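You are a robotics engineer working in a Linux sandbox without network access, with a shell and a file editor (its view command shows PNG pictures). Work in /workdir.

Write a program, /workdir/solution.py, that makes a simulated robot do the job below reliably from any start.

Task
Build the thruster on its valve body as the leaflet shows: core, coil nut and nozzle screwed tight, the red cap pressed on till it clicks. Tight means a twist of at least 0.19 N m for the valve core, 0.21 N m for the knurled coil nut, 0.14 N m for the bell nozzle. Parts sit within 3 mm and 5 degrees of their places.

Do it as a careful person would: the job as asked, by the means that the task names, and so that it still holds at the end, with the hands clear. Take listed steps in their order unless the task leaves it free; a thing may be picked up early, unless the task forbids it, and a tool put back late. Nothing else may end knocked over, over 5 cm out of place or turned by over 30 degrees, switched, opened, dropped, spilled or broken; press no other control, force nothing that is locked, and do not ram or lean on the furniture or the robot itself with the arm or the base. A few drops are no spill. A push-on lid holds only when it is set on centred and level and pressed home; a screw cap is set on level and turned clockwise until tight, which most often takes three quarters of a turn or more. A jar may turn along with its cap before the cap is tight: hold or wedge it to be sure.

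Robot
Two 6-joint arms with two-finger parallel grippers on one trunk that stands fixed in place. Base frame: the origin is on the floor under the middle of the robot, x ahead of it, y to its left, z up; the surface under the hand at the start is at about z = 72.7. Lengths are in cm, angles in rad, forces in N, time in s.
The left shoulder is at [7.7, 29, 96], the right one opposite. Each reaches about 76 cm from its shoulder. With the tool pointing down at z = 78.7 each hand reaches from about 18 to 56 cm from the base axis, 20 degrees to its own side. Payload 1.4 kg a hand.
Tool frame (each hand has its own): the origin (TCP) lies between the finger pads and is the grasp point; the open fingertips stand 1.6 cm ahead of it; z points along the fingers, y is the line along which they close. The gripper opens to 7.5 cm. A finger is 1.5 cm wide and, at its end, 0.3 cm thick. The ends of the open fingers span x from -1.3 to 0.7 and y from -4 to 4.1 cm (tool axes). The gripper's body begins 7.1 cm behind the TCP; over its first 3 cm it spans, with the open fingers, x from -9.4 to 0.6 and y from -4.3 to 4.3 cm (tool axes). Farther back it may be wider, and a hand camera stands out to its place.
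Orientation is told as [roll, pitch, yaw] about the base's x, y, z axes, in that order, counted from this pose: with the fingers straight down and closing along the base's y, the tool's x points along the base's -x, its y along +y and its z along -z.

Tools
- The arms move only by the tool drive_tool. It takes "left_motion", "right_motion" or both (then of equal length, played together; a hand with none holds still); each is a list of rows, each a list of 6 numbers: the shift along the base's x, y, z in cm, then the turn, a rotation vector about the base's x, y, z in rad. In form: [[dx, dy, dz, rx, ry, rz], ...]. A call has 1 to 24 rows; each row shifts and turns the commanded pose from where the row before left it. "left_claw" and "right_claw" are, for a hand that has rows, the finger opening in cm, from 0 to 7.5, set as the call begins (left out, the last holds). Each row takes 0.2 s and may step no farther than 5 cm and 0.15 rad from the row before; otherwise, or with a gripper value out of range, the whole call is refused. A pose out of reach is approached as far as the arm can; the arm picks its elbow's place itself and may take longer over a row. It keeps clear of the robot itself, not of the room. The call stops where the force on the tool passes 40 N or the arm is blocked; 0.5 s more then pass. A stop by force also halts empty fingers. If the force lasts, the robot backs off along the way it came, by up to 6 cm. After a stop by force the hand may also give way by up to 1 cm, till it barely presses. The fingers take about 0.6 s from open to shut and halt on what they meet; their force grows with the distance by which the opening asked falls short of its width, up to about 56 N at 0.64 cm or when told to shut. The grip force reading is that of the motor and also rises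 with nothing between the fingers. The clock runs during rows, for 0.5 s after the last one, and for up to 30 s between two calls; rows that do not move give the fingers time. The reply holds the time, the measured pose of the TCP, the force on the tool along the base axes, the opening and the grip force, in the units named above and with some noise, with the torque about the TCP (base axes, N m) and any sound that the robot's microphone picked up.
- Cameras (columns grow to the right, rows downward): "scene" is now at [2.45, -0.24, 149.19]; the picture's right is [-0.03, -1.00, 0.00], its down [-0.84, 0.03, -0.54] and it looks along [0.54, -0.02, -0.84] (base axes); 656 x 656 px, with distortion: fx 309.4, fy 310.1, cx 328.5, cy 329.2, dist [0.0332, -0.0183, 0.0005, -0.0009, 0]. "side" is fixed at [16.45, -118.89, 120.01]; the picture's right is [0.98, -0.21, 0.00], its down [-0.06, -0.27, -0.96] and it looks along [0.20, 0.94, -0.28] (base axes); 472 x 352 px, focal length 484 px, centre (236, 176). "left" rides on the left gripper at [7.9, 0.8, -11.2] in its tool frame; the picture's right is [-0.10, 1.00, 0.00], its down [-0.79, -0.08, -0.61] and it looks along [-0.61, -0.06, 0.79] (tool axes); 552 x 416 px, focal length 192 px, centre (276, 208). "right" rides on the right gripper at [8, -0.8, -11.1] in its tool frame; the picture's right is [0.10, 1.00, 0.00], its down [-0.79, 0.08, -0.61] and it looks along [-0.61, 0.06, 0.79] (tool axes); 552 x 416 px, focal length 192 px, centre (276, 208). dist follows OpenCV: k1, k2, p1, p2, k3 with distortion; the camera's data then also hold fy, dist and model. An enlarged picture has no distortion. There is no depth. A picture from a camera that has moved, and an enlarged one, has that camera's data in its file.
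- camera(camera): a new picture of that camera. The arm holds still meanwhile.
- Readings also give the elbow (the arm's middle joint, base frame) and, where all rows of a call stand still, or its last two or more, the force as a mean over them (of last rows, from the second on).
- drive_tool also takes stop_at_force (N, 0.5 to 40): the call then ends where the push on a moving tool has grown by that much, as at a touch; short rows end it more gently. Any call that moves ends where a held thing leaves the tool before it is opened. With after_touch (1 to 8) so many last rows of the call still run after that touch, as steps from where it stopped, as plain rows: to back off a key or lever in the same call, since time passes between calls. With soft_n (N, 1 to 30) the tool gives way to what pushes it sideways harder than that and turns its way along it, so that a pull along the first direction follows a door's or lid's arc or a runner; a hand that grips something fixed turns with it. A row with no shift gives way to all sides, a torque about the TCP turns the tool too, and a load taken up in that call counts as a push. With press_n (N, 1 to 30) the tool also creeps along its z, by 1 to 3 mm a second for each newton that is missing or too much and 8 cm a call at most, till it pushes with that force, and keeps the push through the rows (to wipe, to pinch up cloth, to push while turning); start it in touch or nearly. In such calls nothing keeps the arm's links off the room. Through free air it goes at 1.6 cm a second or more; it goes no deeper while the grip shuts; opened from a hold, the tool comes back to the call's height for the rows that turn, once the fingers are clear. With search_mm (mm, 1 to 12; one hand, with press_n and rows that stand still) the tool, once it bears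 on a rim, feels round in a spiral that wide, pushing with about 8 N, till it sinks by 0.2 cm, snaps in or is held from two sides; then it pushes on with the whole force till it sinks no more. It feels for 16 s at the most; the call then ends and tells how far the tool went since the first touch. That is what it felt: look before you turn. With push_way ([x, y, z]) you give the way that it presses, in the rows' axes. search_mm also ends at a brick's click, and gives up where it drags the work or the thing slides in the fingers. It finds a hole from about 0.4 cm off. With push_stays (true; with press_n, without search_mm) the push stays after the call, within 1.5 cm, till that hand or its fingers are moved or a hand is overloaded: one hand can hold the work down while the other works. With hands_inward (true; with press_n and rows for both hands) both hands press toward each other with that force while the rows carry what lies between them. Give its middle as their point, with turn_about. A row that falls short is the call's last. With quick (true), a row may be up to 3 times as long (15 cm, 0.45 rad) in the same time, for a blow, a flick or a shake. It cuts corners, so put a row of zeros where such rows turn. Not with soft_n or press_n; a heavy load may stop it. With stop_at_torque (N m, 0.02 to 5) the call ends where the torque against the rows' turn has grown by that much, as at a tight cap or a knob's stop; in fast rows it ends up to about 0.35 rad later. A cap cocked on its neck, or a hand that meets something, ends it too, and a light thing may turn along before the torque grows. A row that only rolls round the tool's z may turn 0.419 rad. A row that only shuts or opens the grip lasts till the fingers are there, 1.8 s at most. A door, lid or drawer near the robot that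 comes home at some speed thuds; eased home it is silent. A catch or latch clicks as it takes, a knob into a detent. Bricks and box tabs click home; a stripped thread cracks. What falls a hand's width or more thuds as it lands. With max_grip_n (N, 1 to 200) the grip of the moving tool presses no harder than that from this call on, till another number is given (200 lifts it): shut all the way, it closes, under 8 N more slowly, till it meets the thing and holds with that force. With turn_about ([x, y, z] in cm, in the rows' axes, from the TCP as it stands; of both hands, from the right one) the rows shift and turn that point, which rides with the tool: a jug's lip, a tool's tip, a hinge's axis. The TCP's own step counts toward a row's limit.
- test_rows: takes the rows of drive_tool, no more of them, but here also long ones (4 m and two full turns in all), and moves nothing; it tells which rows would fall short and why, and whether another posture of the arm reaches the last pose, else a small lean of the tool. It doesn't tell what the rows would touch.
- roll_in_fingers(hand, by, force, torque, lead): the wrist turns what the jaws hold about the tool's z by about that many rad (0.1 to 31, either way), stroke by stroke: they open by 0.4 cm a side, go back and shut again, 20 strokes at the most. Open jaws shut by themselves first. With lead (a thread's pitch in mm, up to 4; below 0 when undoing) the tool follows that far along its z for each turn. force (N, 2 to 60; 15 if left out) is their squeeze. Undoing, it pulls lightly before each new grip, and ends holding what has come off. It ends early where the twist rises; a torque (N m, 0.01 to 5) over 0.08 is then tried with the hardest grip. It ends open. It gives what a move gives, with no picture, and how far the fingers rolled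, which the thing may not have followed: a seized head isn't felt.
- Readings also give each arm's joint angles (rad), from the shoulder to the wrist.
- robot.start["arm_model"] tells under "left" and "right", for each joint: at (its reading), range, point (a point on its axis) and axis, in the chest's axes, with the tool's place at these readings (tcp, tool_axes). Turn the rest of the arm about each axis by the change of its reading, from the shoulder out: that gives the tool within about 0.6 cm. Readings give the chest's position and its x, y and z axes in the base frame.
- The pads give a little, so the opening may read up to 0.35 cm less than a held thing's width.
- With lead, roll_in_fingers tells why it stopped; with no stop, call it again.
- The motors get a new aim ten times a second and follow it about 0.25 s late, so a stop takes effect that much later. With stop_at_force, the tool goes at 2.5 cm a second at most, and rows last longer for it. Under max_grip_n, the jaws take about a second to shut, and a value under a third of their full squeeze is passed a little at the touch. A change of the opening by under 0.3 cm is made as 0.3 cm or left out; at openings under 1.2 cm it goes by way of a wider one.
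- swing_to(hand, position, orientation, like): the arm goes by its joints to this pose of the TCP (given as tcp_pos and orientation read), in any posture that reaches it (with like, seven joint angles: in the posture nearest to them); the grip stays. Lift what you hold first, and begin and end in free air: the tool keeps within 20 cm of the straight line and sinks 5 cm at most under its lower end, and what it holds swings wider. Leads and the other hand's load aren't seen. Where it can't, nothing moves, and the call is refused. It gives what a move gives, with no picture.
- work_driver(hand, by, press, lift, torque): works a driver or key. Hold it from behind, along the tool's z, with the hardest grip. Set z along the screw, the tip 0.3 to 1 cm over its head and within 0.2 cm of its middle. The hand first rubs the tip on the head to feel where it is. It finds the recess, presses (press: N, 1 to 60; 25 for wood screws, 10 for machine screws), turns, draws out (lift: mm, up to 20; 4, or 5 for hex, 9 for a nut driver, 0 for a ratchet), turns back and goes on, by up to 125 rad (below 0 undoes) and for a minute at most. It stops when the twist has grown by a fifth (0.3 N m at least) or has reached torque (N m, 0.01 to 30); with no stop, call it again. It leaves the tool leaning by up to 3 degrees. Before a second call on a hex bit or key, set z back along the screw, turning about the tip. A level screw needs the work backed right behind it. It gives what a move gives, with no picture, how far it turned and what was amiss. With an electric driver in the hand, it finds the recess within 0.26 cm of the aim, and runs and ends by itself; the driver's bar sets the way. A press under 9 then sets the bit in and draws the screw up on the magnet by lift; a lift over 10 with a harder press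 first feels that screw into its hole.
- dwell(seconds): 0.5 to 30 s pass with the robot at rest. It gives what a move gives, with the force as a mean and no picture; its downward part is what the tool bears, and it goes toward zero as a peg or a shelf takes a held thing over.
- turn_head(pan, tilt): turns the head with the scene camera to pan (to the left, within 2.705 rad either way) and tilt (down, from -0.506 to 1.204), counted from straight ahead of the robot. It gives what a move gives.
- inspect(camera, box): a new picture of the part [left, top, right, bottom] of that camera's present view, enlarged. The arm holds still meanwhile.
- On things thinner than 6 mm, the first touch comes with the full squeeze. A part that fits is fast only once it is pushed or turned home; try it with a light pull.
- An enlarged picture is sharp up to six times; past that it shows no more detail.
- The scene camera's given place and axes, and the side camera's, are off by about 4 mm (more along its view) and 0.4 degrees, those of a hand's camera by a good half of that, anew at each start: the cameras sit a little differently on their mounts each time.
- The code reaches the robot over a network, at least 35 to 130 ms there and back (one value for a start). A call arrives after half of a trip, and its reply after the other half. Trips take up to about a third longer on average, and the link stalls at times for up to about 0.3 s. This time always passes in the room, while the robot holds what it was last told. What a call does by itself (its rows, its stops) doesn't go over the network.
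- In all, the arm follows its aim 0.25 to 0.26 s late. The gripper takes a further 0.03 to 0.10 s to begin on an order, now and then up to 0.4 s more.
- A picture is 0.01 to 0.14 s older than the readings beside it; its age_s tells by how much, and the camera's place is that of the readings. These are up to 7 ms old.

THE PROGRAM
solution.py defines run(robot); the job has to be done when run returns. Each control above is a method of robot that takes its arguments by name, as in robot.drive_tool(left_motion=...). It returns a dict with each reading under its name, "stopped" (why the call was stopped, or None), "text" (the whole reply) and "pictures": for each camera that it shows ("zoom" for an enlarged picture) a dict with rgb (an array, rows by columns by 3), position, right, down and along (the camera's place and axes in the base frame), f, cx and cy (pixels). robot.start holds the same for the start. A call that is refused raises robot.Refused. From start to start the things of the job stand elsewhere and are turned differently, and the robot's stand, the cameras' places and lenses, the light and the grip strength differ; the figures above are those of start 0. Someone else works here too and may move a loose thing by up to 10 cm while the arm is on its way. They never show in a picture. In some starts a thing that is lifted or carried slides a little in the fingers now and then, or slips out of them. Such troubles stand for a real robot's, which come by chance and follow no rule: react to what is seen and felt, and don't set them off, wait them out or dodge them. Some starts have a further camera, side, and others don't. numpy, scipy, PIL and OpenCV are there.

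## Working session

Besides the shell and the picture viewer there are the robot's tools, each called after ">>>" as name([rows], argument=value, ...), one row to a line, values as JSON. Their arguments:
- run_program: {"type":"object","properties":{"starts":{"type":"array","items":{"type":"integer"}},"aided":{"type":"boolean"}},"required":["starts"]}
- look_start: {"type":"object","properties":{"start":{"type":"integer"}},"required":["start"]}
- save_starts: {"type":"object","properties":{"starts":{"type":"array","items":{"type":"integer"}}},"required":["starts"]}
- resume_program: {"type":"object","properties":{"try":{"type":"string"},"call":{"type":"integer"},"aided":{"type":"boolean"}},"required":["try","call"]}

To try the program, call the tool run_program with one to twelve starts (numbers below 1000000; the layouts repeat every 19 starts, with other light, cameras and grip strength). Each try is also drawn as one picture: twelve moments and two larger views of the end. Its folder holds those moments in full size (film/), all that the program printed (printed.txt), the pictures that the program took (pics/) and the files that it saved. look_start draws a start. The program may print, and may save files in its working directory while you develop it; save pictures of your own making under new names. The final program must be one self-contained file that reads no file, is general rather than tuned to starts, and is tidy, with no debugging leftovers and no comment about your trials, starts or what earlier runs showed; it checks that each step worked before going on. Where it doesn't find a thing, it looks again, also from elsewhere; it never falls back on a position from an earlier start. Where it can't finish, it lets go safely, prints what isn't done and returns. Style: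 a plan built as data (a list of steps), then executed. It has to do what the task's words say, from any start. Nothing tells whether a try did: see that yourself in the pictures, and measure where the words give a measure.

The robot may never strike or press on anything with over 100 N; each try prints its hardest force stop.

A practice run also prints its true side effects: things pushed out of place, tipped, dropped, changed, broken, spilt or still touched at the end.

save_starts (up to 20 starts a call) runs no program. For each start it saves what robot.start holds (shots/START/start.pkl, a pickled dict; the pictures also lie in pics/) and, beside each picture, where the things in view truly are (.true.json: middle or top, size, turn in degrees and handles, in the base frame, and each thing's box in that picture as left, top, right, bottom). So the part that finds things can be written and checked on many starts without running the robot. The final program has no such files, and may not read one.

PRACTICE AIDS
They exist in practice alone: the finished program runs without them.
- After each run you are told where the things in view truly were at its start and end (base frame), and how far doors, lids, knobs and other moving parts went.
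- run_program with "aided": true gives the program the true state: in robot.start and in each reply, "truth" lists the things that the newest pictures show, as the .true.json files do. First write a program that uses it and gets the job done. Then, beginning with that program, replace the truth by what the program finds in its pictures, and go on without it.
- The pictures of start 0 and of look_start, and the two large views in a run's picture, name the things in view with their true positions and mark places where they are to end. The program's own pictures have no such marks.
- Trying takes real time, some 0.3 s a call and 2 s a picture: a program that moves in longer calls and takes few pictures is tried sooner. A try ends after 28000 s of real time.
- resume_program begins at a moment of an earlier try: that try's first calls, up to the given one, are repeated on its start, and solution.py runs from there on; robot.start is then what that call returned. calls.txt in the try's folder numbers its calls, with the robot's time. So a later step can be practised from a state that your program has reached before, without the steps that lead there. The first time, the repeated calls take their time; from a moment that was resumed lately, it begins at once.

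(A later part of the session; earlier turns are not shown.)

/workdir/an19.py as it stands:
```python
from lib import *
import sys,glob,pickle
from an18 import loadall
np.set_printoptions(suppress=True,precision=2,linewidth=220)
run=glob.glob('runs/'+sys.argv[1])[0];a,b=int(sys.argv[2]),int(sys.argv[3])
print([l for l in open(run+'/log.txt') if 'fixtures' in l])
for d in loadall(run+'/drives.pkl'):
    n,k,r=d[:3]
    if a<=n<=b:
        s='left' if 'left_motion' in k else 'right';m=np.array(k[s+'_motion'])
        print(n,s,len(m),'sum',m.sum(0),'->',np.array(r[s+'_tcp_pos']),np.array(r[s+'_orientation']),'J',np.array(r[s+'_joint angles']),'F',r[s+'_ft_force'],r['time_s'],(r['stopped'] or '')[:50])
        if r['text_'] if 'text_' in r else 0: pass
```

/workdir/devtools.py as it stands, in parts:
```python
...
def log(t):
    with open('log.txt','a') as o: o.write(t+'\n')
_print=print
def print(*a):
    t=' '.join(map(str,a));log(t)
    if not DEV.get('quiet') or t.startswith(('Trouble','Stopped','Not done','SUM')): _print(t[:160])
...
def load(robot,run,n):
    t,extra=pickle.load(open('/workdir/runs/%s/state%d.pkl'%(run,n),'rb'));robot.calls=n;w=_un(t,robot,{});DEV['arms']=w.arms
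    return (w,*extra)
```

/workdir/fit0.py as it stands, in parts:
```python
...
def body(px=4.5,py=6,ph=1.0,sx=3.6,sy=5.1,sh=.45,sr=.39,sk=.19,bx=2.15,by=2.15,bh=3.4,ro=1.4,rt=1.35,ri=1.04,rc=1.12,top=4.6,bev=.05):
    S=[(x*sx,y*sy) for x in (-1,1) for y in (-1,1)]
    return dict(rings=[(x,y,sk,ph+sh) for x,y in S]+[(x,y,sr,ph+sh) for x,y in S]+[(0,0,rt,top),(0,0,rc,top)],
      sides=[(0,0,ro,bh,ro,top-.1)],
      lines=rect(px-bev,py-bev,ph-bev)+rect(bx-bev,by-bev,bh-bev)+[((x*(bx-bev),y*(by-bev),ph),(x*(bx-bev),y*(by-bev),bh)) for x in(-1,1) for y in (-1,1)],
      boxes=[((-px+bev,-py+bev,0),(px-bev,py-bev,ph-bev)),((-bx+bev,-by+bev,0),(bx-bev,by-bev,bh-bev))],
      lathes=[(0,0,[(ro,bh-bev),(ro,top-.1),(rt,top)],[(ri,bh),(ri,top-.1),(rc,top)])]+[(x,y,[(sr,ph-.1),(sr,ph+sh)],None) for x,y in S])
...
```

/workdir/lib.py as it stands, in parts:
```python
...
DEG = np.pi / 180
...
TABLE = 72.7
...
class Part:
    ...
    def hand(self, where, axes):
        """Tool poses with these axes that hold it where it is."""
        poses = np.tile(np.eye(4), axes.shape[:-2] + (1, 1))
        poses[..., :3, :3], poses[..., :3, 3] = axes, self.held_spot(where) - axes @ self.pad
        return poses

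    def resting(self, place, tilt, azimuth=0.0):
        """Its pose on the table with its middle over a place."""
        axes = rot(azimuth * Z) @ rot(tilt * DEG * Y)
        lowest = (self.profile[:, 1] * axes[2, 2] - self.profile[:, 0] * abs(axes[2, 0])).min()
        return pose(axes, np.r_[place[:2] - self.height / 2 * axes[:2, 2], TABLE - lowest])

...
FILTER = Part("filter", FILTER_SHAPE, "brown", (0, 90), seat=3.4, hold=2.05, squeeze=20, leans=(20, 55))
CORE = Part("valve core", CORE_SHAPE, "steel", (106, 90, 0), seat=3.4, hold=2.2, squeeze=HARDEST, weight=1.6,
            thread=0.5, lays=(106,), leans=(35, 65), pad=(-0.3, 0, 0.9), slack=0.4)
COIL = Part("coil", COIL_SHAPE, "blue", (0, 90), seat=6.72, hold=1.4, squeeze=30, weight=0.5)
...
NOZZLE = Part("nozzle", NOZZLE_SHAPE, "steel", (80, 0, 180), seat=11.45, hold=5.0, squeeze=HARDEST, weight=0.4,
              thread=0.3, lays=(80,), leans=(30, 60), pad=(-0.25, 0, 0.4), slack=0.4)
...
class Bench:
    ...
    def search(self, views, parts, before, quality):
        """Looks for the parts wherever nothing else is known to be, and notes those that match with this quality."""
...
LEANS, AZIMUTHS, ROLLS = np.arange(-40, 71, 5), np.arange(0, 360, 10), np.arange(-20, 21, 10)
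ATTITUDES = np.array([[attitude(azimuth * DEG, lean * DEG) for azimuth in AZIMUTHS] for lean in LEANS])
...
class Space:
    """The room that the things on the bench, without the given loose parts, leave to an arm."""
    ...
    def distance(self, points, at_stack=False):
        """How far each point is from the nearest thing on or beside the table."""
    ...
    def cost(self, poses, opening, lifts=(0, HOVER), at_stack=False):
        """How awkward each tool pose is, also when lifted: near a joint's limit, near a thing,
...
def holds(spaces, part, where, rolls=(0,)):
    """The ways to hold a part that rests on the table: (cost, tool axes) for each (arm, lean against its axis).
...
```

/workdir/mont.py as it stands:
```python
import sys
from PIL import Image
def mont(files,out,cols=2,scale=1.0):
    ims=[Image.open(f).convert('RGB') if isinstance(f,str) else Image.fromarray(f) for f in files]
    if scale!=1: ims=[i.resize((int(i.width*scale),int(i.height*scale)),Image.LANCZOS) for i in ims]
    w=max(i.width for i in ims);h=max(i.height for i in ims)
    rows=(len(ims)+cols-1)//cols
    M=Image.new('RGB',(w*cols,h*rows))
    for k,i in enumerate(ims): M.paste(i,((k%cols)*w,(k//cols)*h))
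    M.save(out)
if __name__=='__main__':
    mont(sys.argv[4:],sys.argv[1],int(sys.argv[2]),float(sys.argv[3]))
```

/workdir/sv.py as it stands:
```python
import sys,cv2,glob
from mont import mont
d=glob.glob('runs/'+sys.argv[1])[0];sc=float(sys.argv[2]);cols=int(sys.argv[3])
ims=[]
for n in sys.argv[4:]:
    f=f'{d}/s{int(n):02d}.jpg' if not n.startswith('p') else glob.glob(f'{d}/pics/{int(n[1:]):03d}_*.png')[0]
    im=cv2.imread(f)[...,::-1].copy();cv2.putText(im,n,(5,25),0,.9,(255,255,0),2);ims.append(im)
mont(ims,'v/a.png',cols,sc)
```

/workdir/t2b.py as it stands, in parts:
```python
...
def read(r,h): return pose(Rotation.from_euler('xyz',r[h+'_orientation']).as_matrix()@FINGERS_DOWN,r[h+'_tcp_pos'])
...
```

View /workdir/runs/043_start119/film.png

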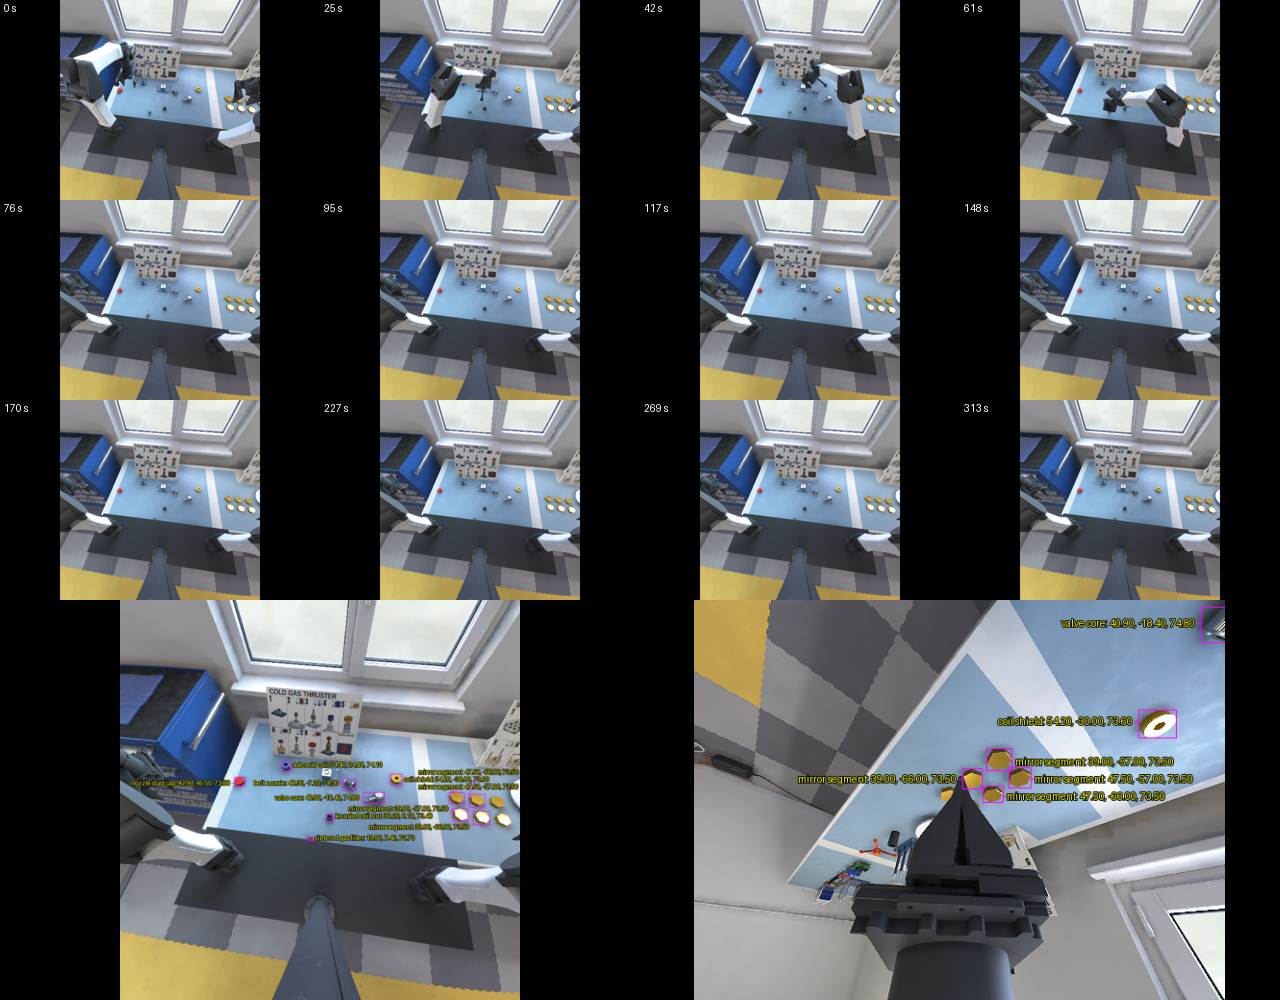

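```bash
cd /workdir && export OMP_NUM_THREADS=1 OPENBLAS_NUM_THREADS=1 && cat t18.py | head -20 && cat > t44.py <<'E'
exec(open('lib.py').read());exec(open('devtools.py').read())
note=lambda *a,**k:None
class R: pass
w,=load(R(),'043_start119',35);b=w.bench
b.loose={}
import sys
P=dict(f=FILTER,c=COIL,k=CORE,n=NOZZLE)[sys.argv[1]];tilt=float(sys.argv[2])
sp=[Space(b,a) for a in w.arms]
_print('body',b.body[:2,3],'leaflet',b.leaflet[:2,3],b.left_edge)
ys=np.arange(54,-50,-4)
_print('   '+' '.join('%3d'%y for y in ys))
for x in list(range(72,26,-3))+[25,23,21,20,19,18,17,16]:
    row=''
    for y in ys:
        n=0
        if sp[0].distance(np.array([[x,y,TABLE+P.radius]]))[0]<P.radius: row+='   X';continue
        for az in range(0,180,30):
            wh=P.resting(np.array([x,y]),tilt,az*DEG)
            n+=bool(holds(sp,P,wh,ROLLS))
        any_=any(np.isfinite(s.cost(P.hand(P.resting(np.array([x,y]),tilt,0),ATTITUDES),P.opening+1).min()) for s in sp)
        row+='  %s%s'%(n if n<6 else '.',' ' if any_ else '!')
    _print('%2d'%x+row)
E
time python t44.py f 90
```

```text
from dv import *
import glob,json,lib
lib.note=lambda *a,**k:None
np.set_printoptions(suppress=True,precision=1,linewidth=250)
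start=pickle.load(open(sorted(glob.glob('shots/*/start.pkl'))[0],'rb'))
class R0: start=start
def benches():
  import os
  for f in sorted(glob.glob('runs/*/survey.pkl')):
    scene,shots,truth=pickle.load(open(f,'rb'));it=iter(shots)
    class R:
        start={'pictures':{'scene':scene}}
        def inspect(s,**k): return {'pictures':{'zoom':next(it)}}
    b=Bench(R());c=f.replace('survey','bench')
    if os.path.exists(c): b.body,b.leaflet,b.left_edge,L=pickle.load(open(c,'rb'));b.loose={p:L[p.name] for p in PARTS if p.name in L}
    else: b.find_fixtures();b.survey();pickle.dump((b.body,b.leaflet,b.left_edge,{p.name:w for p,w in b.loose.items()}),open(c,'wb'))
    w=Worker(R0);w.bench=b
    yield f[9:16],w
if __name__=='__main__':
  for name,w in benches():
body [52.77  4.65] leaflet [63.11 14.13] 48.98570239031356
    54  50  46  42  38  34  30  26  22  18  14  10   6   2  -2  -6 -10 -14 -18 -22 -26 -30 -34 -38 -42 -46
72  0!  2   3   2   0!   X   X   X   X   X   X   X   X   X   X   X  0!  4   4   4   5   5   5   4   4   3 
69  0!  2   4   5   2!   X   X   X   X   X   X   X   X   X   X   X  2!  4   5   5   5   5   5   5   4   4 
66  0!  4   5   .   3!   X   X   X   X   X   X   X   X   X   X   X  4   .   .   .   .   .   .   .   .   5 
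63  0!  5   .   .   .    X   X   X   X   X   X   X   X   X   X   X  .   .   .   .   .   .   .   .   .   . 
60  0!  .   .   .   .   .   .   .   .   .   .   .   5   .   .   .   .   .   .   .   .   .   .   .   .   . 
57  0!  .   .   .   .   .   .   .   .   .   .    X   X   X   X  .   .   .   .   .   .   .   .   .   .   . 
54  0!  .   .   .   .   .   .   .   .   .   .    X   X   X   X  .   .   .   .   .   .   .   .   .   .   . 
51  0!  .   .   .   .   .   .   .   .   .   .    X   X   X   X  .   .   .   .   .   .   .   .   .   .   . 
48  0!  .   .   .   .   .   .   .   .   .   .    X   X   X   X  .   .   .   .   .   .   .   .   .   .   . 
45  0!  .   .   .   .   .   .   .   .   .   .   .   .   .   .   .   .   .   .   .   .   .   .   .   .   . 
42  0!  .   .   .   .   .   .   .   .   .   .   .   .   .   .   .   .   .   .   .   .   .   .   .   .   . 
39  0!  .   .   .   .   .   .   .   .   .   .   .   .   .   .   .   .   .   .   .   .   .   .   .   .   . 
36  0   .   .   .   .   .   .   .   .   .   .   .   .   .   .   .   .   .   .   .   .   .   .   .   .   . 
33  .   .   .   .   .   .   .   .   .   .   .   .   .   .   .   .   .   .   .   .   .   .   .   .   .   . 
30  .   .   .   .   .   .   .   .   .   .   .   .   .   .   .   .   .   .   .   .   .   .   .   .   .   . 
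27  4   .   .   .   .   .   .   .   .   .   .   .   .   .   .   .   .   .   .   .   .   .   .   .   .   . 
25  4   .   .   .   .   .   .   .   .   .   .   .   .   .   .   .   .   .   .   .   .   .   .   .   .   . 
23  5   .   .   .   .   .   .   .   .   .   .   .   .   .   .   .   .   .   .   .   .   .   .   .   .   . 
21  5   .   .   .   .   .   .   .   .   .   .   .   .   .   .   .   .   .   .   .   .   .   .   .   .   . 
20  5   .   .   .   .   .   .   .   .   .   .   .   4   4   4   4   4   5   .   .   .   .   .   .   .   4 
19  2   4   4   4   4   4   4   4   4   4   2!  1!  1!  1!  1!  1!  2!  2!  4   4   4   4   4   4   4   4 
18  1   2   2   2   2   2   2   2   2   2   0!  0!  0!  0!  0!  0!  0!  1!  2   2   2   2   2   2   2   2 
17   X   X   X   X   X   X   X   X   X   X   X   X   X   X   X   X   X   X   X   X   X   X   X   X   X   X
16   X   X   X   X   X   X   X   X   X   X   X   X   X   X   X   X   X   X   X   X   X   X   X   X   X   X
real	0m48.022s
user	0m46.173s
sys	0m1.017s
```

```bash
cd /workdir && export OMP_NUM_THREADS=1 OPENBLAS_NUM_THREADS=1 && python an18.py | grep -E "^04[13]"; grep -v "^  [0-9]" runs/043_start113/log.txt | sed -n 20,100p | cut -c1-170
```

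```text
041_start103 46 ['filter'] 13 / 15 h 11.5 d 0 grip None []
041_start105 217 ['coil'] 6 / 22 h 7.0 d 29 grip None []
041_start107 198 ['coil'] 1 / 14 h 6.4 d 32 grip None []
041_start110 45 ['filter'] 7 / 14 h 11.6 d 14 grip None []
041_start110 58 ['coil'] 4 / 21 h 16.9 d 19 grip None []
041_start110 89 ['filter'] 8 / 21 h 7.6 d 22 grip None []
041_start110 116 ['filter'] 15 / 23 h 10.6 d 8 grip None []
043_start112 74 ['valve core'] 5 / 5 h 6.9 d 34 grip None []
043_start113 47 ['filter'] 6 / 11 h 11.1 d 3 grip None []
043_start118 178 ['coil'] 6 / 14 h 12.5 d 10 grip None []
043_start119 45 ['filter'] 4 / 4 h 7.1 d 29 grip None []
043_start119 57 ['filter'] 4 / 4 h 5.2 d 33 grip None []
043_start120 270 ['shield'] 4 / 4 h 5.0 d 17 grip None []
STATE 36
38@58 survey [0.69 0.78 0.79 0.82 0.90 0.59 0.56]
38@58 grasp filter right 0.34  False
40@63 hover 0.84 [-0.11 0.07 -0.17] 0.84 <19>
46@70 hold 1.88 [0.77 0.77 0.78] [0.15 -0.00 1.18] 0.30 <20>
STATE 46
46@70 offer 30.00 0.11
   STOP 47 stopped in row 6 (right hand): the held thing left the tool; the commanded pose is now the measured one
Trouble: the arm was stopped on its way: stopped in row 6 (right hand): the held thing left the tool; the commanded pose is now the measured one
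51@78 survey [0.69 0.78 0.78 0.61 0.90 0.60 0.56]
51@78 grasp filter right 12.88 via False
53@85 hover 0.77 [-0.26 0.25 -0.22] 0.77 <21>
Trouble: the filter is not in the hand
62@98 survey [0.69 0.78 0.78 0.62 0.90 0.60 0.56]
62@98 grasp filter right 12.97 via False
64@105 hover 0.75 [-0.22 0.27 -0.21] 0.75 <22>
Trouble: the filter is not in the hand
73@117 survey [0.69 0.78 0.78 0.60 0.89 0.60 0.55]
73@117 grasp filter right 13.00 via False
75@124 hover 0.77 [-0.22 0.26 -0.22] 0.77 <23>
81@130 hold 1.88 [0.79 0.81 0.81] [0.23 -0.00 1.26] 0.40 <24>
81@130 lay 0.69 [32.00 -18.00 73.70] 90.00
90@147 survey [0.70 0.78 0.78 0.66 0.89 0.60 0.55]
90@147 grasp filter right 5.47  False
92@151 hover 0.72 [-0.52 0.08 -0.22] 0.72 <25>
98@158 hold 1.88 [0.81 0.81 0.81] [0.10 -0.00 1.28] 0.47 <26>
STATE 98
98@158 offer 60.00 0.12
101@166 hold 1.88 [0.51 0.72 0.72] [0.10 -0.01 1.28] 2.98 <27>
102@166 stack 0.60 [-0.25 0.11 -0.00 0.32 0.03 -0.26] <28>
106@169 stack 0.55 [0.09 -0.01 0.01 0.08 -0.21 -0.30] <29>
107@170 settled [0.01 0.00 4.89]
111@173 hold 1.88 [0.48 0.50 0.54] [0.04 -0.01 1.36] 0.16 <30>
112@173 stack 0.52 [0.04 -0.00 -0.08 -0.26 0.48 0.55] <31>
113@173 seated [0.14 0.00 -0.04] T [52.0, -1.0, 77.4] y26.0 t2
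116@176 mounted [0.60 0.60] [-0.02 -0.07 -0.05] <33>
117@176 DONE filter T [52.0, -1.0, 77.4] y26.0 t0
STATE 117
120@181 survey [0.70 0.77 0.79 0.90 0.59 0.56]
120@181 grasp valve core right 5.61  False
123@189 hover 0.62 [-0.21 0.10 0.04] 0.33 <34>
129@196 hold 4.17 [0.59 0.59 0.59] [-0.25 -0.00 0.81] 0.32 <35>
STATE 129
129@196 offer 60.00 0.33
132@203 hold 4.17 [0.56 0.56 0.56] [-0.21 -0.00 0.78] 0.21 <36>
133@203 stack 0.56 [-0.01 -0.02 -0.04 0.25 0.16 0.20] <37>
137@206 stack 0.51 [0.06 0.07 -0.03 -0.06 -0.29 0.34] <38>
139@209 settled [-0.02 -0.04 6.57]
145@214 hold 4.17 [0.54 0.35 0.57] [-0.27 0.00 0.86] 1.03 <39>
146@214 stack 0.55 [-0.04 0.07 0.11 0.37 0.33 -0.49] <40>
147@214 seated [0.05 0.01 -0.11] T [52.0, -1.0, 81.1] y-117.0 t0
148@219 strokes right 6.71 45.00 100.00 130.00
Trouble: the fingers do not close round the valve core
224@379 mounted [0.58 0.58] [0.01 0.03 0.01] <78>
227@384 strokes right 6.73 45.00 100.00 130.00
248@421 stroke -0.04 4.12 103.33 0.27 [0.13 -0.15 -0.19] T [52.0, -1.0, 80.7] y-103.0 t0
250@423 stroke -0.04 4.14 124.00 1.14 [0.24 -0.22 -0.19] T [52.0, -1.0, 80.7] y-117.0 t0
257@434 stroke -0.01 4.09 20.67 0.63 [0.19 0.60 -0.01] T [52.0, -1.0, 80.7] y-117.0 t0
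260@437 mounted [0.60 0.60] [0.01 -0.03 -0.04] <86>
261@437 DONE valve core T [52.0, -1.0, 80.7] y-117.0 t0
STATE 261
264@442 survey [0.69 0.78 0.78 0.90 0.56]
264@442 grasp coil right 0.54  False
267@449 hover 0.79 [-0.15 0.16 0.13] 0.79 <87>
275@457 hold 3.89 [0.75 0.75 0.75] [0.01 -0.00 1.22] 0.19 <88>
STATE 275
275@457 offer 30.00 0.11
277@462 hold 3.86 [0.74 0.74 0.74] [0.04 -0.01 1.22] 0.25 <89>
278@462 stack 0.62 [0.18 -0.05 -0.16 0.35 -0.20 -0.04] <90>
282@465 stack 0.59 [-0.01 -0.00 0.13 0.09 -0.06 -0.12] <91>
284@467 settled [0.10 0.02 12.79]
296@478 hold 3.86 [0.61 0.61 0.61] [0.04 -0.01 1.21] 0.09 <92>
297@478 stack 0.58 [0.01 0.00 -0.01 0.04 -0.18 -0.07] <93>
298@478 seated [-0.03 0.00 0.03] T [52.0, -1.0, 80.9] y134.0 t2
301@482 mounted [0.79 0.79] [-0.08 -0.06 0.05] <95>
302@482 DONE coil T [52.0, -1.0, 80.8] y134.0 t0
STATE 302
305@487 survey [0.69 0.78 0.90 0.56]
305@487 grasp shield left 0.89  False
307@495 off after travel [0.70 0.71 -0.42 -0.01 -0.00 0.03]
309@496 hover 0.79 [0.17 -0.29 0.33] 0.43 <96>
```

```bash
cd /workdir && export OMP_NUM_THREADS=1 OPENBLAS_NUM_THREADS=1 && awk '/^51@/,/^90@/' runs/043_start113/log.txt | cut -c1-170; python sv.py 043_start113 0.8 3 21 22 23; python an19.py 043_start113 53 81 | cut -c1-220 | head -40; python - <<'E'
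import pickle
for n in (21,22,23):
    d=pickle.load(open('/workdir/runs/043_start113/s%02d.pkl'%n,'rb'));print(d['where'].round(2)[:3,2:].T,d['ctx']['truth']['sintered gas filter'],d['ctx']['body'][:3,3])
E
```

```text
51@78 survey [0.69 0.78 0.78 0.61 0.90 0.60 0.56]
51@78 grasp filter right 12.88 via False
53@85 hover 0.77 [-0.26 0.25 -0.22] 0.77 <21>
  55@88 down [0.03 -0.05 -0.05]
  55@88 at part [-0.03 0.05 0.05]
Trouble: the filter is not in the hand
62@98 survey [0.69 0.78 0.78 0.62 0.90 0.60 0.56]
62@98 grasp filter right 12.97 via False
64@105 hover 0.75 [-0.22 0.27 -0.21] 0.75 <22>
  66@108 down [-0.16 -0.02 -0.26]
  67@109 at part [0.02 -0.04 0.16]
Trouble: the filter is not in the hand
73@117 survey [0.69 0.78 0.78 0.60 0.89 0.60 0.55]
73@117 grasp filter right 13.00 via False
75@124 hover 0.77 [-0.22 0.26 -0.22] 0.77 <23>
  77@127 down [-0.14 0.01 -0.17]
  78@128 at part [0.05 -0.05 0.14]
81@130 hold 1.88 [0.79 0.81 0.81] [0.23 -0.00 1.26] 0.40 <24>
81@130 lay 0.69 [32.00 -18.00 73.70] 90.00
  85@140 laid [-0.26 -0.09 -0.32 -0.24 0.52 -0.12] [-0.10 -0.10 6.20]
90@147 survey [0.70 0.78 0.78 0.66 0.89 0.60 0.55]
['6@7 fixtures 0.85 0.91 [51.35 -1.22]\n']
54 right 4 sum [-0.95 -0.31 -4.69 -0.01  0.02 -0.  ] -> [ 50.24 -14.75  76.  ] [-0.   -0.1   1.68] J [ 0.39  0.99  0.    1.23  0.89  1.48 -1.29] F [0.7, -0.8, 1.2] 86.8 
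55 right 2 sum [ 0.14 -0.81 -1.11 -0.    0.   -0.04] -> [ 50.38 -14.99  74.8 ] [-0.   -0.1   1.67] J [ 0.38  1.01  0.    1.24  0.86  1.48 -1.28] F [0.5, 0.7, 1.3] 87.8 
56 right 1 sum [-0.04 -0.02 -0.09 -0.    0.    0.  ] -> [ 50.33 -15.03  74.69] [-0.   -0.1   1.67] J [ 0.38  1.02  0.    1.24  0.85  1.48 -1.28] F [0.4, 0.1, 0.1] 88.6 
57 right 5 sum [ 1.62  0.71  7.71  0.03 -0.07  0.01] -> [ 50.47 -15.05  78.36] [-0.01 -0.1   1.67] J [ 0.38  0.94  0.    1.22  0.94  1.48 -1.28] F [-0.8, -0.7, -1.6] 90.3 
58 right 1 sum [-0.03 -0.01 -0.09 -0.    0.   -0.  ] -> [ 50.66 -14.99  78.58] [-0.02 -0.1   1.67] J [ 0.38  0.94  0.    1.21  0.94  1.48 -1.28] F [0.7, 0.9, -1.2] 91.6 
59 right 3 sum [ 0.09  0.03  1.82  0.   -0.01  0.  ] -> [ 50.82 -14.93  80.1 ] [-0.02 -0.1   1.67] J [ 0.38  0.93  0.    1.17  0.99  1.48 -1.28] F [-0.8, 0.0, -1.4] 92.8 
60 right 23 sum [-29.77 -34.78  18.11  -0.03  -0.1   -2.59] -> [ 22.67 -49.92 100.53] [-0.  -0.2 -0.9] J [-0.87 -0.06  0.    1.77  1.23  1.58  0.03] F [1.5, -1.0, 1.8] 98.0 
63 right 23 sum [ 28.99  38.83 -21.45  -0.03   0.08   2.61] -> [ 50.37 -11.52  80.11] [-0.01 -0.1   1.66] J [ 0.45  0.99  0.    1.06  1.05  1.48 -1.21] F [-3.5, -2.1, 0.7] 105.0 
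65 right 5 sum [-1.45 -0.77 -5.18 -0.05  0.03  0.01] -> [ 49.8  -11.34  75.7 ] [ 0.01 -0.09  1.67] J [ 0.46  1.05  0.    1.12  0.94  1.48 -1.22] F [0.5, -0.8, 0.8] 106.8 
66 right 2 sum [ 0.23 -0.1  -0.86  0.   -0.01 -0.04] -> [ 50.01 -11.21  74.62] [ 0.   -0.1   1.67] J [ 0.46  1.07  0.    1.13  0.91  1.48 -1.21] F [1.2, 1.1, 0.6] 107.8 
67 right 2 sum [ 1.66  0.93  3.76  0.04 -0.07  0.04] -> [ 50.21 -11.17  74.81] [-0.01 -0.1   1.68] J [ 0.46  1.07  0.    1.13  0.91  1.48 -1.22] F [1.6, 0.9, -1.1] 108.8 
68 right 1 sum [-0.04 -0.02 -0.11 -0.    0.   -0.  ] -> [ 50.29 -11.14  75.  ] [-0.01 -0.1   1.68] J [ 0.46  1.07  0.    1.13  0.91  1.48 -1.22] F [1.9, 0.9, -0.9] 109.6 
69 right 4 sum [ 0.24  0.13  4.56  0.01 -0.01 -0.01] -> [ 50.66 -10.95  78.98] [-0.03 -0.11  1.68] J [ 0.46  1.    0.    1.09  0.99  1.48 -1.22] F [-0.4, -0.3, -1.5] 111.0 
70 right 2 sum [-0.01 -0.01  0.98  0.   -0.    0.  ] -> [ 50.71 -10.94  79.8 ] [-0.02 -0.11  1.68] J [ 0.46  1.    0.    1.06  1.03  1.48 -1.22] F [1.1, 0.1, -0.5] 112.0 
71 right 23 sum [-29.72 -38.96  18.22   0.    -0.08  -2.62] -> [ 22.54 -49.96 100.3 ] [ 0.01 -0.21 -0.92] J [-0.88 -0.07  0.    1.78  1.22  1.57  0.03] F [1.5, -2.1, 0.7] 117.2 
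74 right 23 sum [ 29.37  38.86 -21.39  -0.04   0.09   2.64] -> [ 50.92 -11.31  80.11] [-0.01 -0.1   1.69] J [ 0.45  1.01  0.    1.03  1.06  1.48 -1.24] F [-2.4, -2.3, 1.0] 124.2 
76 right 5 sum [-1.56 -0.56 -5.04 -0.03  0.04  0.01] -> [ 50.03 -11.35  75.96] [ 0.01 -0.1   1.7 ] J [ 0.46  1.05  0.    1.11  0.95  1.48 -1.24] F [0.3, 0.2, 0.8] 126.1 
77 right 2 sum [ 1.44  0.44 -0.32  0.02 -0.04 -0.01] -> [ 50.34 -11.24  74.69] [-0.  -0.1  1.7] J [ 0.45  1.08  0.    1.11  0.92  1.48 -1.24] F [-2.5, -0.9, 0.4] 127.0 
78 right 2 sum [ 0.36 -0.3   0.89 -0.02 -0.02 -0.04] -> [ 50.52 -11.32  74.77] [-0.01 -0.1   1.68] J [ 0.45  1.08  0.    1.11  0.91  1.48 -1.23] F [-2.2, -1.5, 0.6] 128.0 
79 right 1 sum [-0.04 -0.02 -0.11 -0.    0.   -0.  ] -> [ 50.56 -11.27  74.76] [-0.01 -0.1   1.68] J [ 0.45  1.08  0.    1.11  0.91  1.48 -1.23] F [-1.5, -1.1, 0.6] 128.8 
80 right 4 sum [ 0.23  0.24  6.38  0.02 -0.02  0.  ] -> [ 50.7  -11.19  78.46] [-0.02 -0.1   1.68] J [ 0.45  1.02  0.    1.08  0.99  1.48 -1.23] F [-1.0, -0.3, -1.5] 130.2 
[[ -0.11   0.99   0.  ]
 [ 49.89 -17.49  73.48]] {'name': 'sintered gas filter', 'centre': [50.5, -16.1, 73.7], 'size': [2.0, 2.0, 2.6], 'yaw': 6.0, 'tilt': 90, 'foot_top_z': [72.3, 75.1]} [51.35443681 -1.22158755 72.7       ]
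[[ -0.11   0.99   0.  ]
 [ 49.76 -13.8   73.49]] {'name': 'sintered gas filter', 'centre': [50.4, -12.5, 73.7], 'size': [2.0, 2.0, 2.6], 'yaw': 6.0, 'tilt': 90, 'foot_top_z': [72.3, 75.1]} [51.35443681 -1.22158755 72.7       ]
[[ -0.13   0.99   0.  ]
 [ 50.13 -13.87  73.48]] {'name': 'sintered gas filter', 'centre': [50.7, -12.5, 73.7], 'size': [2.0, 2.0, 2.6], 'yaw': 7.0, 'tilt': 90, 'foot_top_z': [72.4, 75.1]} [51.35443681 -1.22158755 72.7       ]
```

View /workdir/v/a.png

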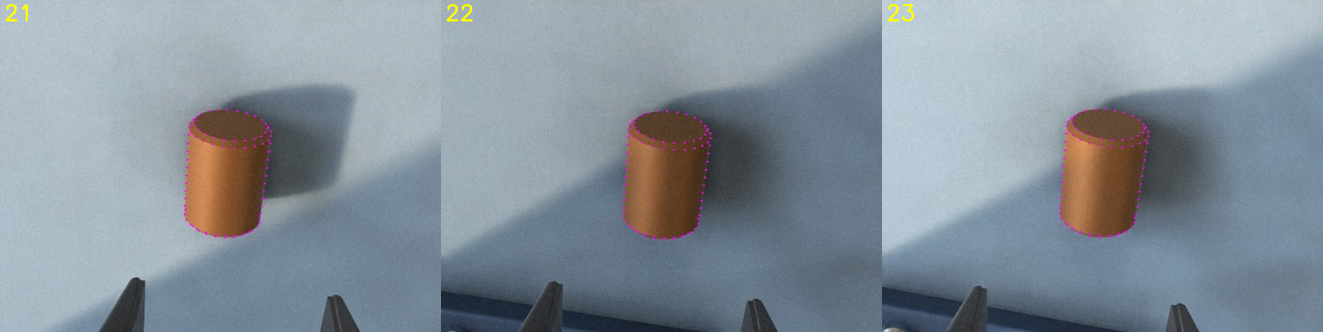

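```bash
cd /workdir && export OMP_NUM_THREADS=1 OPENBLAS_NUM_THREADS=1 && cat > an20.py <<'E'
import glob,re,numpy as np,os,sys,collections
np.set_printoptions(suppress=True,precision=2)
for run in sorted(sum((glob.glob('runs/'+p) for p in sys.argv[1:]),[])):
    if not os.path.exists(run+'/log.txt'): continue
    out=[];cur=None;last=None
    for l in open(run+'/log.txt'):
        m=re.search(r'grasp (.+?) (left|right) (\S+) (via)?',l)
        if m: cur=m[1][-6:].strip();out.append(' '+cur+('*' if m[4] else ''));last=None
        m=re.search(r' hold \S+ \[.*?\] \[(.*?)\] (\S+)',l)
        if m:
            p=np.array(m[1].split(),float);a=float(m[2])
            if last is None:
                nom={'core':(-.3,0,.9),'e core':(-.3,0,.9),'nozzle':(-.25,0,.4)}.get(cur,(.2,0,1.3));d=p-nom
                if np.linalg.norm(d)>.3 or a>3: out.append('(first %.2f,%.2f,%.0f°)'%(d[0],d[2],a))
            elif np.linalg.norm(p-last)>.17 or a>2.5: out.append('(slid %.2f,%.2f,%.0f°)'%((p-last)[0],(p-last)[2],a))
            last=p
        if l.startswith('Trouble'):
            out.append('!LOST' if 'not in the hand' in l or 'left the tool' in l else '!moved' if 'no longer' in l else '!'+l[9:30].strip())
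    print(run[5:],''.join(out))
E
python an20.py '034*' '041*' '043*'
```

```text
034_start39  filter(slid -0.26,0.39,0°) e core coil(first -0.33,0.05,0°) shield il nut(slid -0.07,0.12,3°) nozzle cap
034_start40  filter(first 0.14,-0.30,0°) e core* e core coil shield il nut!moved il nut nozzle* nozzle cap(first -0.28,-0.23,1°)
034_start43  filter e core coil(first 0.23,-0.20,0°) shield il nut(first -0.39,0.21,1°) nozzle* nozzle cap(first -0.66,0.13,1°)(slid 0.00,-0.01,3°)
034_start44  filter e core* e core coil shield il nut nozzle(slid 0.20,-0.12,2°) cap!LOST cap
034_start45  filter e core coil(first -0.25,-0.24,0°) shield il nut nozzle*(first 0.40,0.17,2°) nozzle cap
034_start46  filter e core*!LOST e core(first 0.25,-0.17,0°) coil shield il nut(slid 0.15,0.18,1°)(slid -0.04,0.06,3°) nozzle* nozzle cap
034_start47  filter(slid -0.11,0.17,0°) e core* e core(slid 0.07,0.20,1°) coil shield il nut(first -0.29,0.08,0°) nozzle* nozzle cap
034_start57  filter e core* e core coil shield il nut nozzle* nozzle cap
041_start100  filter e core coil(slid 0.15,0.11,0°) shield(first 0.26,-0.19,0°) il nut nozzle* nozzle cap
041_start101  filter e core* e core coil shield il nut nozzle cap
041_start102  filter e core coil shield(first 0.38,-0.22,0°) il nut!the fingers do not cl nozzle* nozzle cap
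041_start103  filter!LOST!neither hand can get!neither hand can get!neither hand can get!neither hand can get!neither hand can get!neither hand can get!neither hand can get!neither hand can get!neither hand can get!neither hand can get!neither hand can get
041_start104  filter(first -0.33,-0.12,0°) e core* e core coil shield il nut nozzle* nozzle!the fingers do not cl cap
041_start105  filter e core* e core(slid 0.33,0.13,1°) coil!LOST coil shield!LOST shield il nut nozzle* nozzle cap
041_start106  filter(slid 0.13,-0.18,0°) e core* e core coil(first -0.44,0.29,0°) shield il nut(slid 0.10,-0.14,0°)(slid -0.10,0.15,2°) nozzle cap
041_start107  filter e core*(first -0.11,0.14,3°) e core coil(first -0.19,0.80,23°)!LOST coil shield il nut(first -0.10,-0.35,0°)(slid -0.15,0.21,2°) nozzle* nozzle cap
041_start108  filter e core* e core coil shield il nut(slid 0.10,-0.14,0°)(slid -0.11,0.16,1°) nozzle cap
041_start109  filter e core coil shield il nut nozzle cap
041_start110  filter!LOST coil*!LOST coil* filter*!LOST filter*(first -0.21,-0.24,0°) filter!LOST filter* filter(slid -0.25,0.39,0°) e core* e core coil(first -0.30,-0.06,0°) shield il nut nozzle cap
041_start111  filter e core* e core* e core coil shield il nut nozzle cap!moved cap(first 0.14,-0.31,0°)
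043_start112  filter e core*!LOST e core* e core coil!moved coil shield il nut nozzle cap
043_start113  filter!LOST filter*!LOST filter*!LOST filter* filter(slid 0.00,0.00,3°) e core!the fingers do not cl coil shield(first -0.40,-0.06,0°) il nut nozzle* nozzle cap!moved cap
043_start114  filter e core* e core coil shield il nut nozzle* nozzle cap
043_start115  filter(slid -0.12,0.18,0°) e core coil shield il nut nozzle cap(first -0.35,-0.11,0°)
043_start116  filter e core* e core coil shield(first -0.33,-0.02,0°) il nut nozzle* nozzle(first 0.27,0.17,1°)(slid 0.32,-0.19,1°) cap(first -0.51,-0.08,1°)
043_start117  filter e core coil shield(first 0.23,-0.26,0°) il nut nozzle* nozzle cap
043_start118  filter e core coil!LOST coil(first 0.33,0.01,1°) shield(slid -0.22,0.23,1°) il nut nozzle* nozzle(slid -0.05,0.18,1°) cap
043_start119  filter!LOST filter*!LOST!neither hand can get!neither hand can get!neither hand can get!neither hand can get!neither hand can get!neither hand can get!neither hand can get!neither hand can get!neither hand can get!neither hand can get
043_start120  filter e core* e core coil!moved coil(first 0.20,-0.23,1°) shield!LOST shield(first -0.34,0.04,0°) il nut nozzle cap
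043_start121  filter!LOST filter e core coil shield!LOST shield il nut(first 0.09,-0.30,0°) nozzle* nozzle cap
043_start127  filter coil* e core* e core*(first -0.26,0.12,1°) e core coil shield il nut(slid -0.10,0.15,2°) nozzle(slid -0.08,0.16,1°) cap
043_start128  filter e core(first -0.13,-0.33,1°) coil shield il nut* il nut nozzle(first -0.16,-0.39,0°) cap
```

```bash
cd /workdir && export OMP_NUM_THREADS=1 OPENBLAS_NUM_THREADS=1 && cat e20.py; echo; cat an17.py; python an17.py 042 2>&1 | cut -c1-200 | head -90; grep -v "^  [0-9]" runs/041_start103/log.txt | sed -n 20,40p | cut -c1-170
```

```text
DEV['quiet']=True
class Dropped(Trouble): pass
def run(robot):
    robot=Spy(robot);w=Worker(robot);DEV['arms']=w.arms
    DEV['ctx']=lambda:dict(part=w.part and w.part.name,mounted={},body=w.bench.body,truth=dict(robot.truth),stack=w.stack,held=w.held,height=w.height)
    rng=np.random.default_rng(int(abs(robot.start['left_tcp_pos'][0]*1000)))
    w.get_ready()
    survey=Bench.survey
    def spy_survey(self):
        before={p.name:x for p,x in self.loose.items()};shots=[];pic=self.eye.picture
        def keep(*a):
            p=pic(*a);shots.append(dict(png=cv2.imencode('.png',p.rgb)[1],f=p.focal,c=p.centre,pose=p.pose));return p
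        self.eye.picture=keep
        try: survey(self)
        finally: del self.eye.picture
        pickle.dump(dict(shots=shots,before=before,truth=dict(robot.truth),body=self.body,leaflet=self.leaflet,part=w.part.name),open('survey%d.pkl'%robot.calls,'wb'))
        p=w.part;x=self.loose.get(p)
        note('SEEN',p.name,'none' if x is None else '%s t%.0f'%(apply(x,p.height/2*Z).round(1),tilt_of(x)/DEG),self.scores[p].quality,'T',tru(p))
    Bench.survey=spy_survey
    ORDER=[FILTER,CORE,COIL,SHIELD,NUT,NOZZLE,CAP]
    def drop():
        arm,part,b=w.arm,w.part,w.bench
        b.mounted={p:p.seat for p in ORDER[:ORDER.index(part)]}
        costs=w.workable([w.tool_for(raised(b.body,part.perch),a*DEG) for a in AZIMUTHS],(0,2))
        target=w.tool_for(shifted(b.body,(b.top+2.4)*Z),AZIMUTHS[costs.argmin()]*DEG)
        path=arm.paced(Space(b,arm).route(target,np.vstack([hand_balls(arm.gap),part.balls(w.held)])),4.0)
        b.mounted={}
        dist=np.array([np.linalg.norm(apply(arm.tool_at(j),GRASP_POINT)[:2]-b.body[:2,3]) for j in path])
        k=int(np.argmin(np.abs(dist-rng.uniform(1.5,8))))+1
        arm.follow(path[:k]);x=arm.tool@w.held
        note('DROP',part.name,part.held_spot(x)-b.body[:3,3],tilt_of(x)/DEG,'row',k,len(path),(dist<8).mean())
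        arm.claw=part.opening;arm.follow(np.vstack([path[k:k+2],path[min(k+1,len(path)-1)][None]]));w.free_hand()
        mid=apply(b.body,2*Z)
        for view in list(w.views(mid,((0,.3),(0,.5)),range(27,40,3),(-.18,0,1)))[:1]:
            w.travel(view);pic=arm.look(mid,11);note('PLATE',part.name,tru(part),show=(pic,BODY,b.body))
    def attempt(part):
        for k in range(2):
            w.part,w.height=part,None
            try:
                w.fetch(part);note('HELD',part.name,tilt_of(w.arm.tool@w.held)/DEG,'T',tru(part));drop();return True
            except Trouble as t: print('trouble',t);w.height=None;w.free_hand()
            except robot.Refused as t: print('Stopped',t)
    queue=[ORDER[i] for i in rng.permutation(7)]
    while queue and robot.time<1250:
        part=queue.pop(0)
        if attempt(part) and attempt(part): queue.append(part)
        else: note('STUCK',part.name,tru(part))
    w.withdraw()

import sys,re,glob,numpy as np,collections
S=collections.defaultdict(lambda:collections.Counter());fr=[]
for run in sorted(glob.glob('runs/'+sys.argv[1])):
    L=open(run+'/log.txt').read().split('\n');body=np.array(re.search(r'fixtures .*\[(.*)\]',''.join(l+'\n' for l in L))[1].split(),float)
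    for i,l in enumerate(L):
        m=re.match(r'(\d+)@\d+ DROP (.+?) \[(.*?)\] (\S+) row (\d+) (\d+) (\S+)',l)
        if not m: continue
        p=m[2];fr.append(float(m[7]));tr=[];T=None;sv=None
        for k in L[i+1:]:
            s=re.match(r'(\d+)@\d+ SEEN '+p+r' (.*) T \[(.*?)\] y(\S+) t(\d+)',k)
            if s and T is None: T=(np.array(s[3].split(','),float),s[4],s[5],s[2]);sv=s[1]
            if T is not None and k.startswith('trouble'): tr.append(k[8:36])
            if ' HELD '+p in k: out='ok';break
            if ' STUCK '+p in k: out='stuck';T=(np.array(re.search(r'\[(.*?)\]',k)[1].split(','),float),)+T[1:];break
        else: continue
        if T[0][2]<70: out='floor'
        S[p][out]+=1
        if out=='stuck': print(run[9:],sv,p,'from',m[3],'at',T[0],'rel',(T[0][:2]-body).round(1),*T[1:],tr)
for p in S: print(p,dict(S[p]))
print(np.mean(fr))
numpy/_core/fromnumeric.py:3860: RuntimeWarning: Mean of empty slice.
  return _methods._mean(a, axis=axis, dtype=dtype,
numpy/_core/_methods.py:144: RuntimeWarning: invalid value encountered in scalar divide
  ret = ret.dtype.type(ret / rcount)
nan
STATE 34
36@64 survey [0.75 0.68 0.74 0.80 0.79 0.51 0.61]
36@64 grasp filter left 0.36  False
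38@74 hover 0.89 [-0.22 0.15 -0.20] 0.89 <19>
45@81 hold 1.88 [0.53 0.81 0.81] [0.20 -0.00 1.54] 0.60 <20>
STATE 45
45@81 offer 340.00 0.11
   STOP 46 stopped in row 13 (left hand): the held thing left the tool; the commanded pose is now the measured one
Trouble: the arm was stopped on its way: stopped in row 13 (left hand): the held thing left the tool; the commanded pose is now the measured one
50@90 survey [0.75 0.69 0.73 0.34 0.79 0.50 0.61]
Trouble: neither hand can get at the filter
59@111 survey [0.75 0.68 0.73 0.38 0.79 0.51 0.61]
Trouble: neither hand can get at the filter
68@129 survey [0.74 0.69 0.74 0.36 0.79 0.51 0.61]
Trouble: neither hand can get at the filter
77@149 survey [0.74 0.69 0.74 0.38 0.80 0.51 0.61]
Trouble: neither hand can get at the filter
86@167 survey [0.74 0.69 0.74 0.34 0.79 0.50 0.61]
Trouble: neither hand can get at the filter
95@186 survey [0.75 0.68 0.74 0.35 0.79 0.51 0.61]
Trouble: neither hand can get at the filter
```

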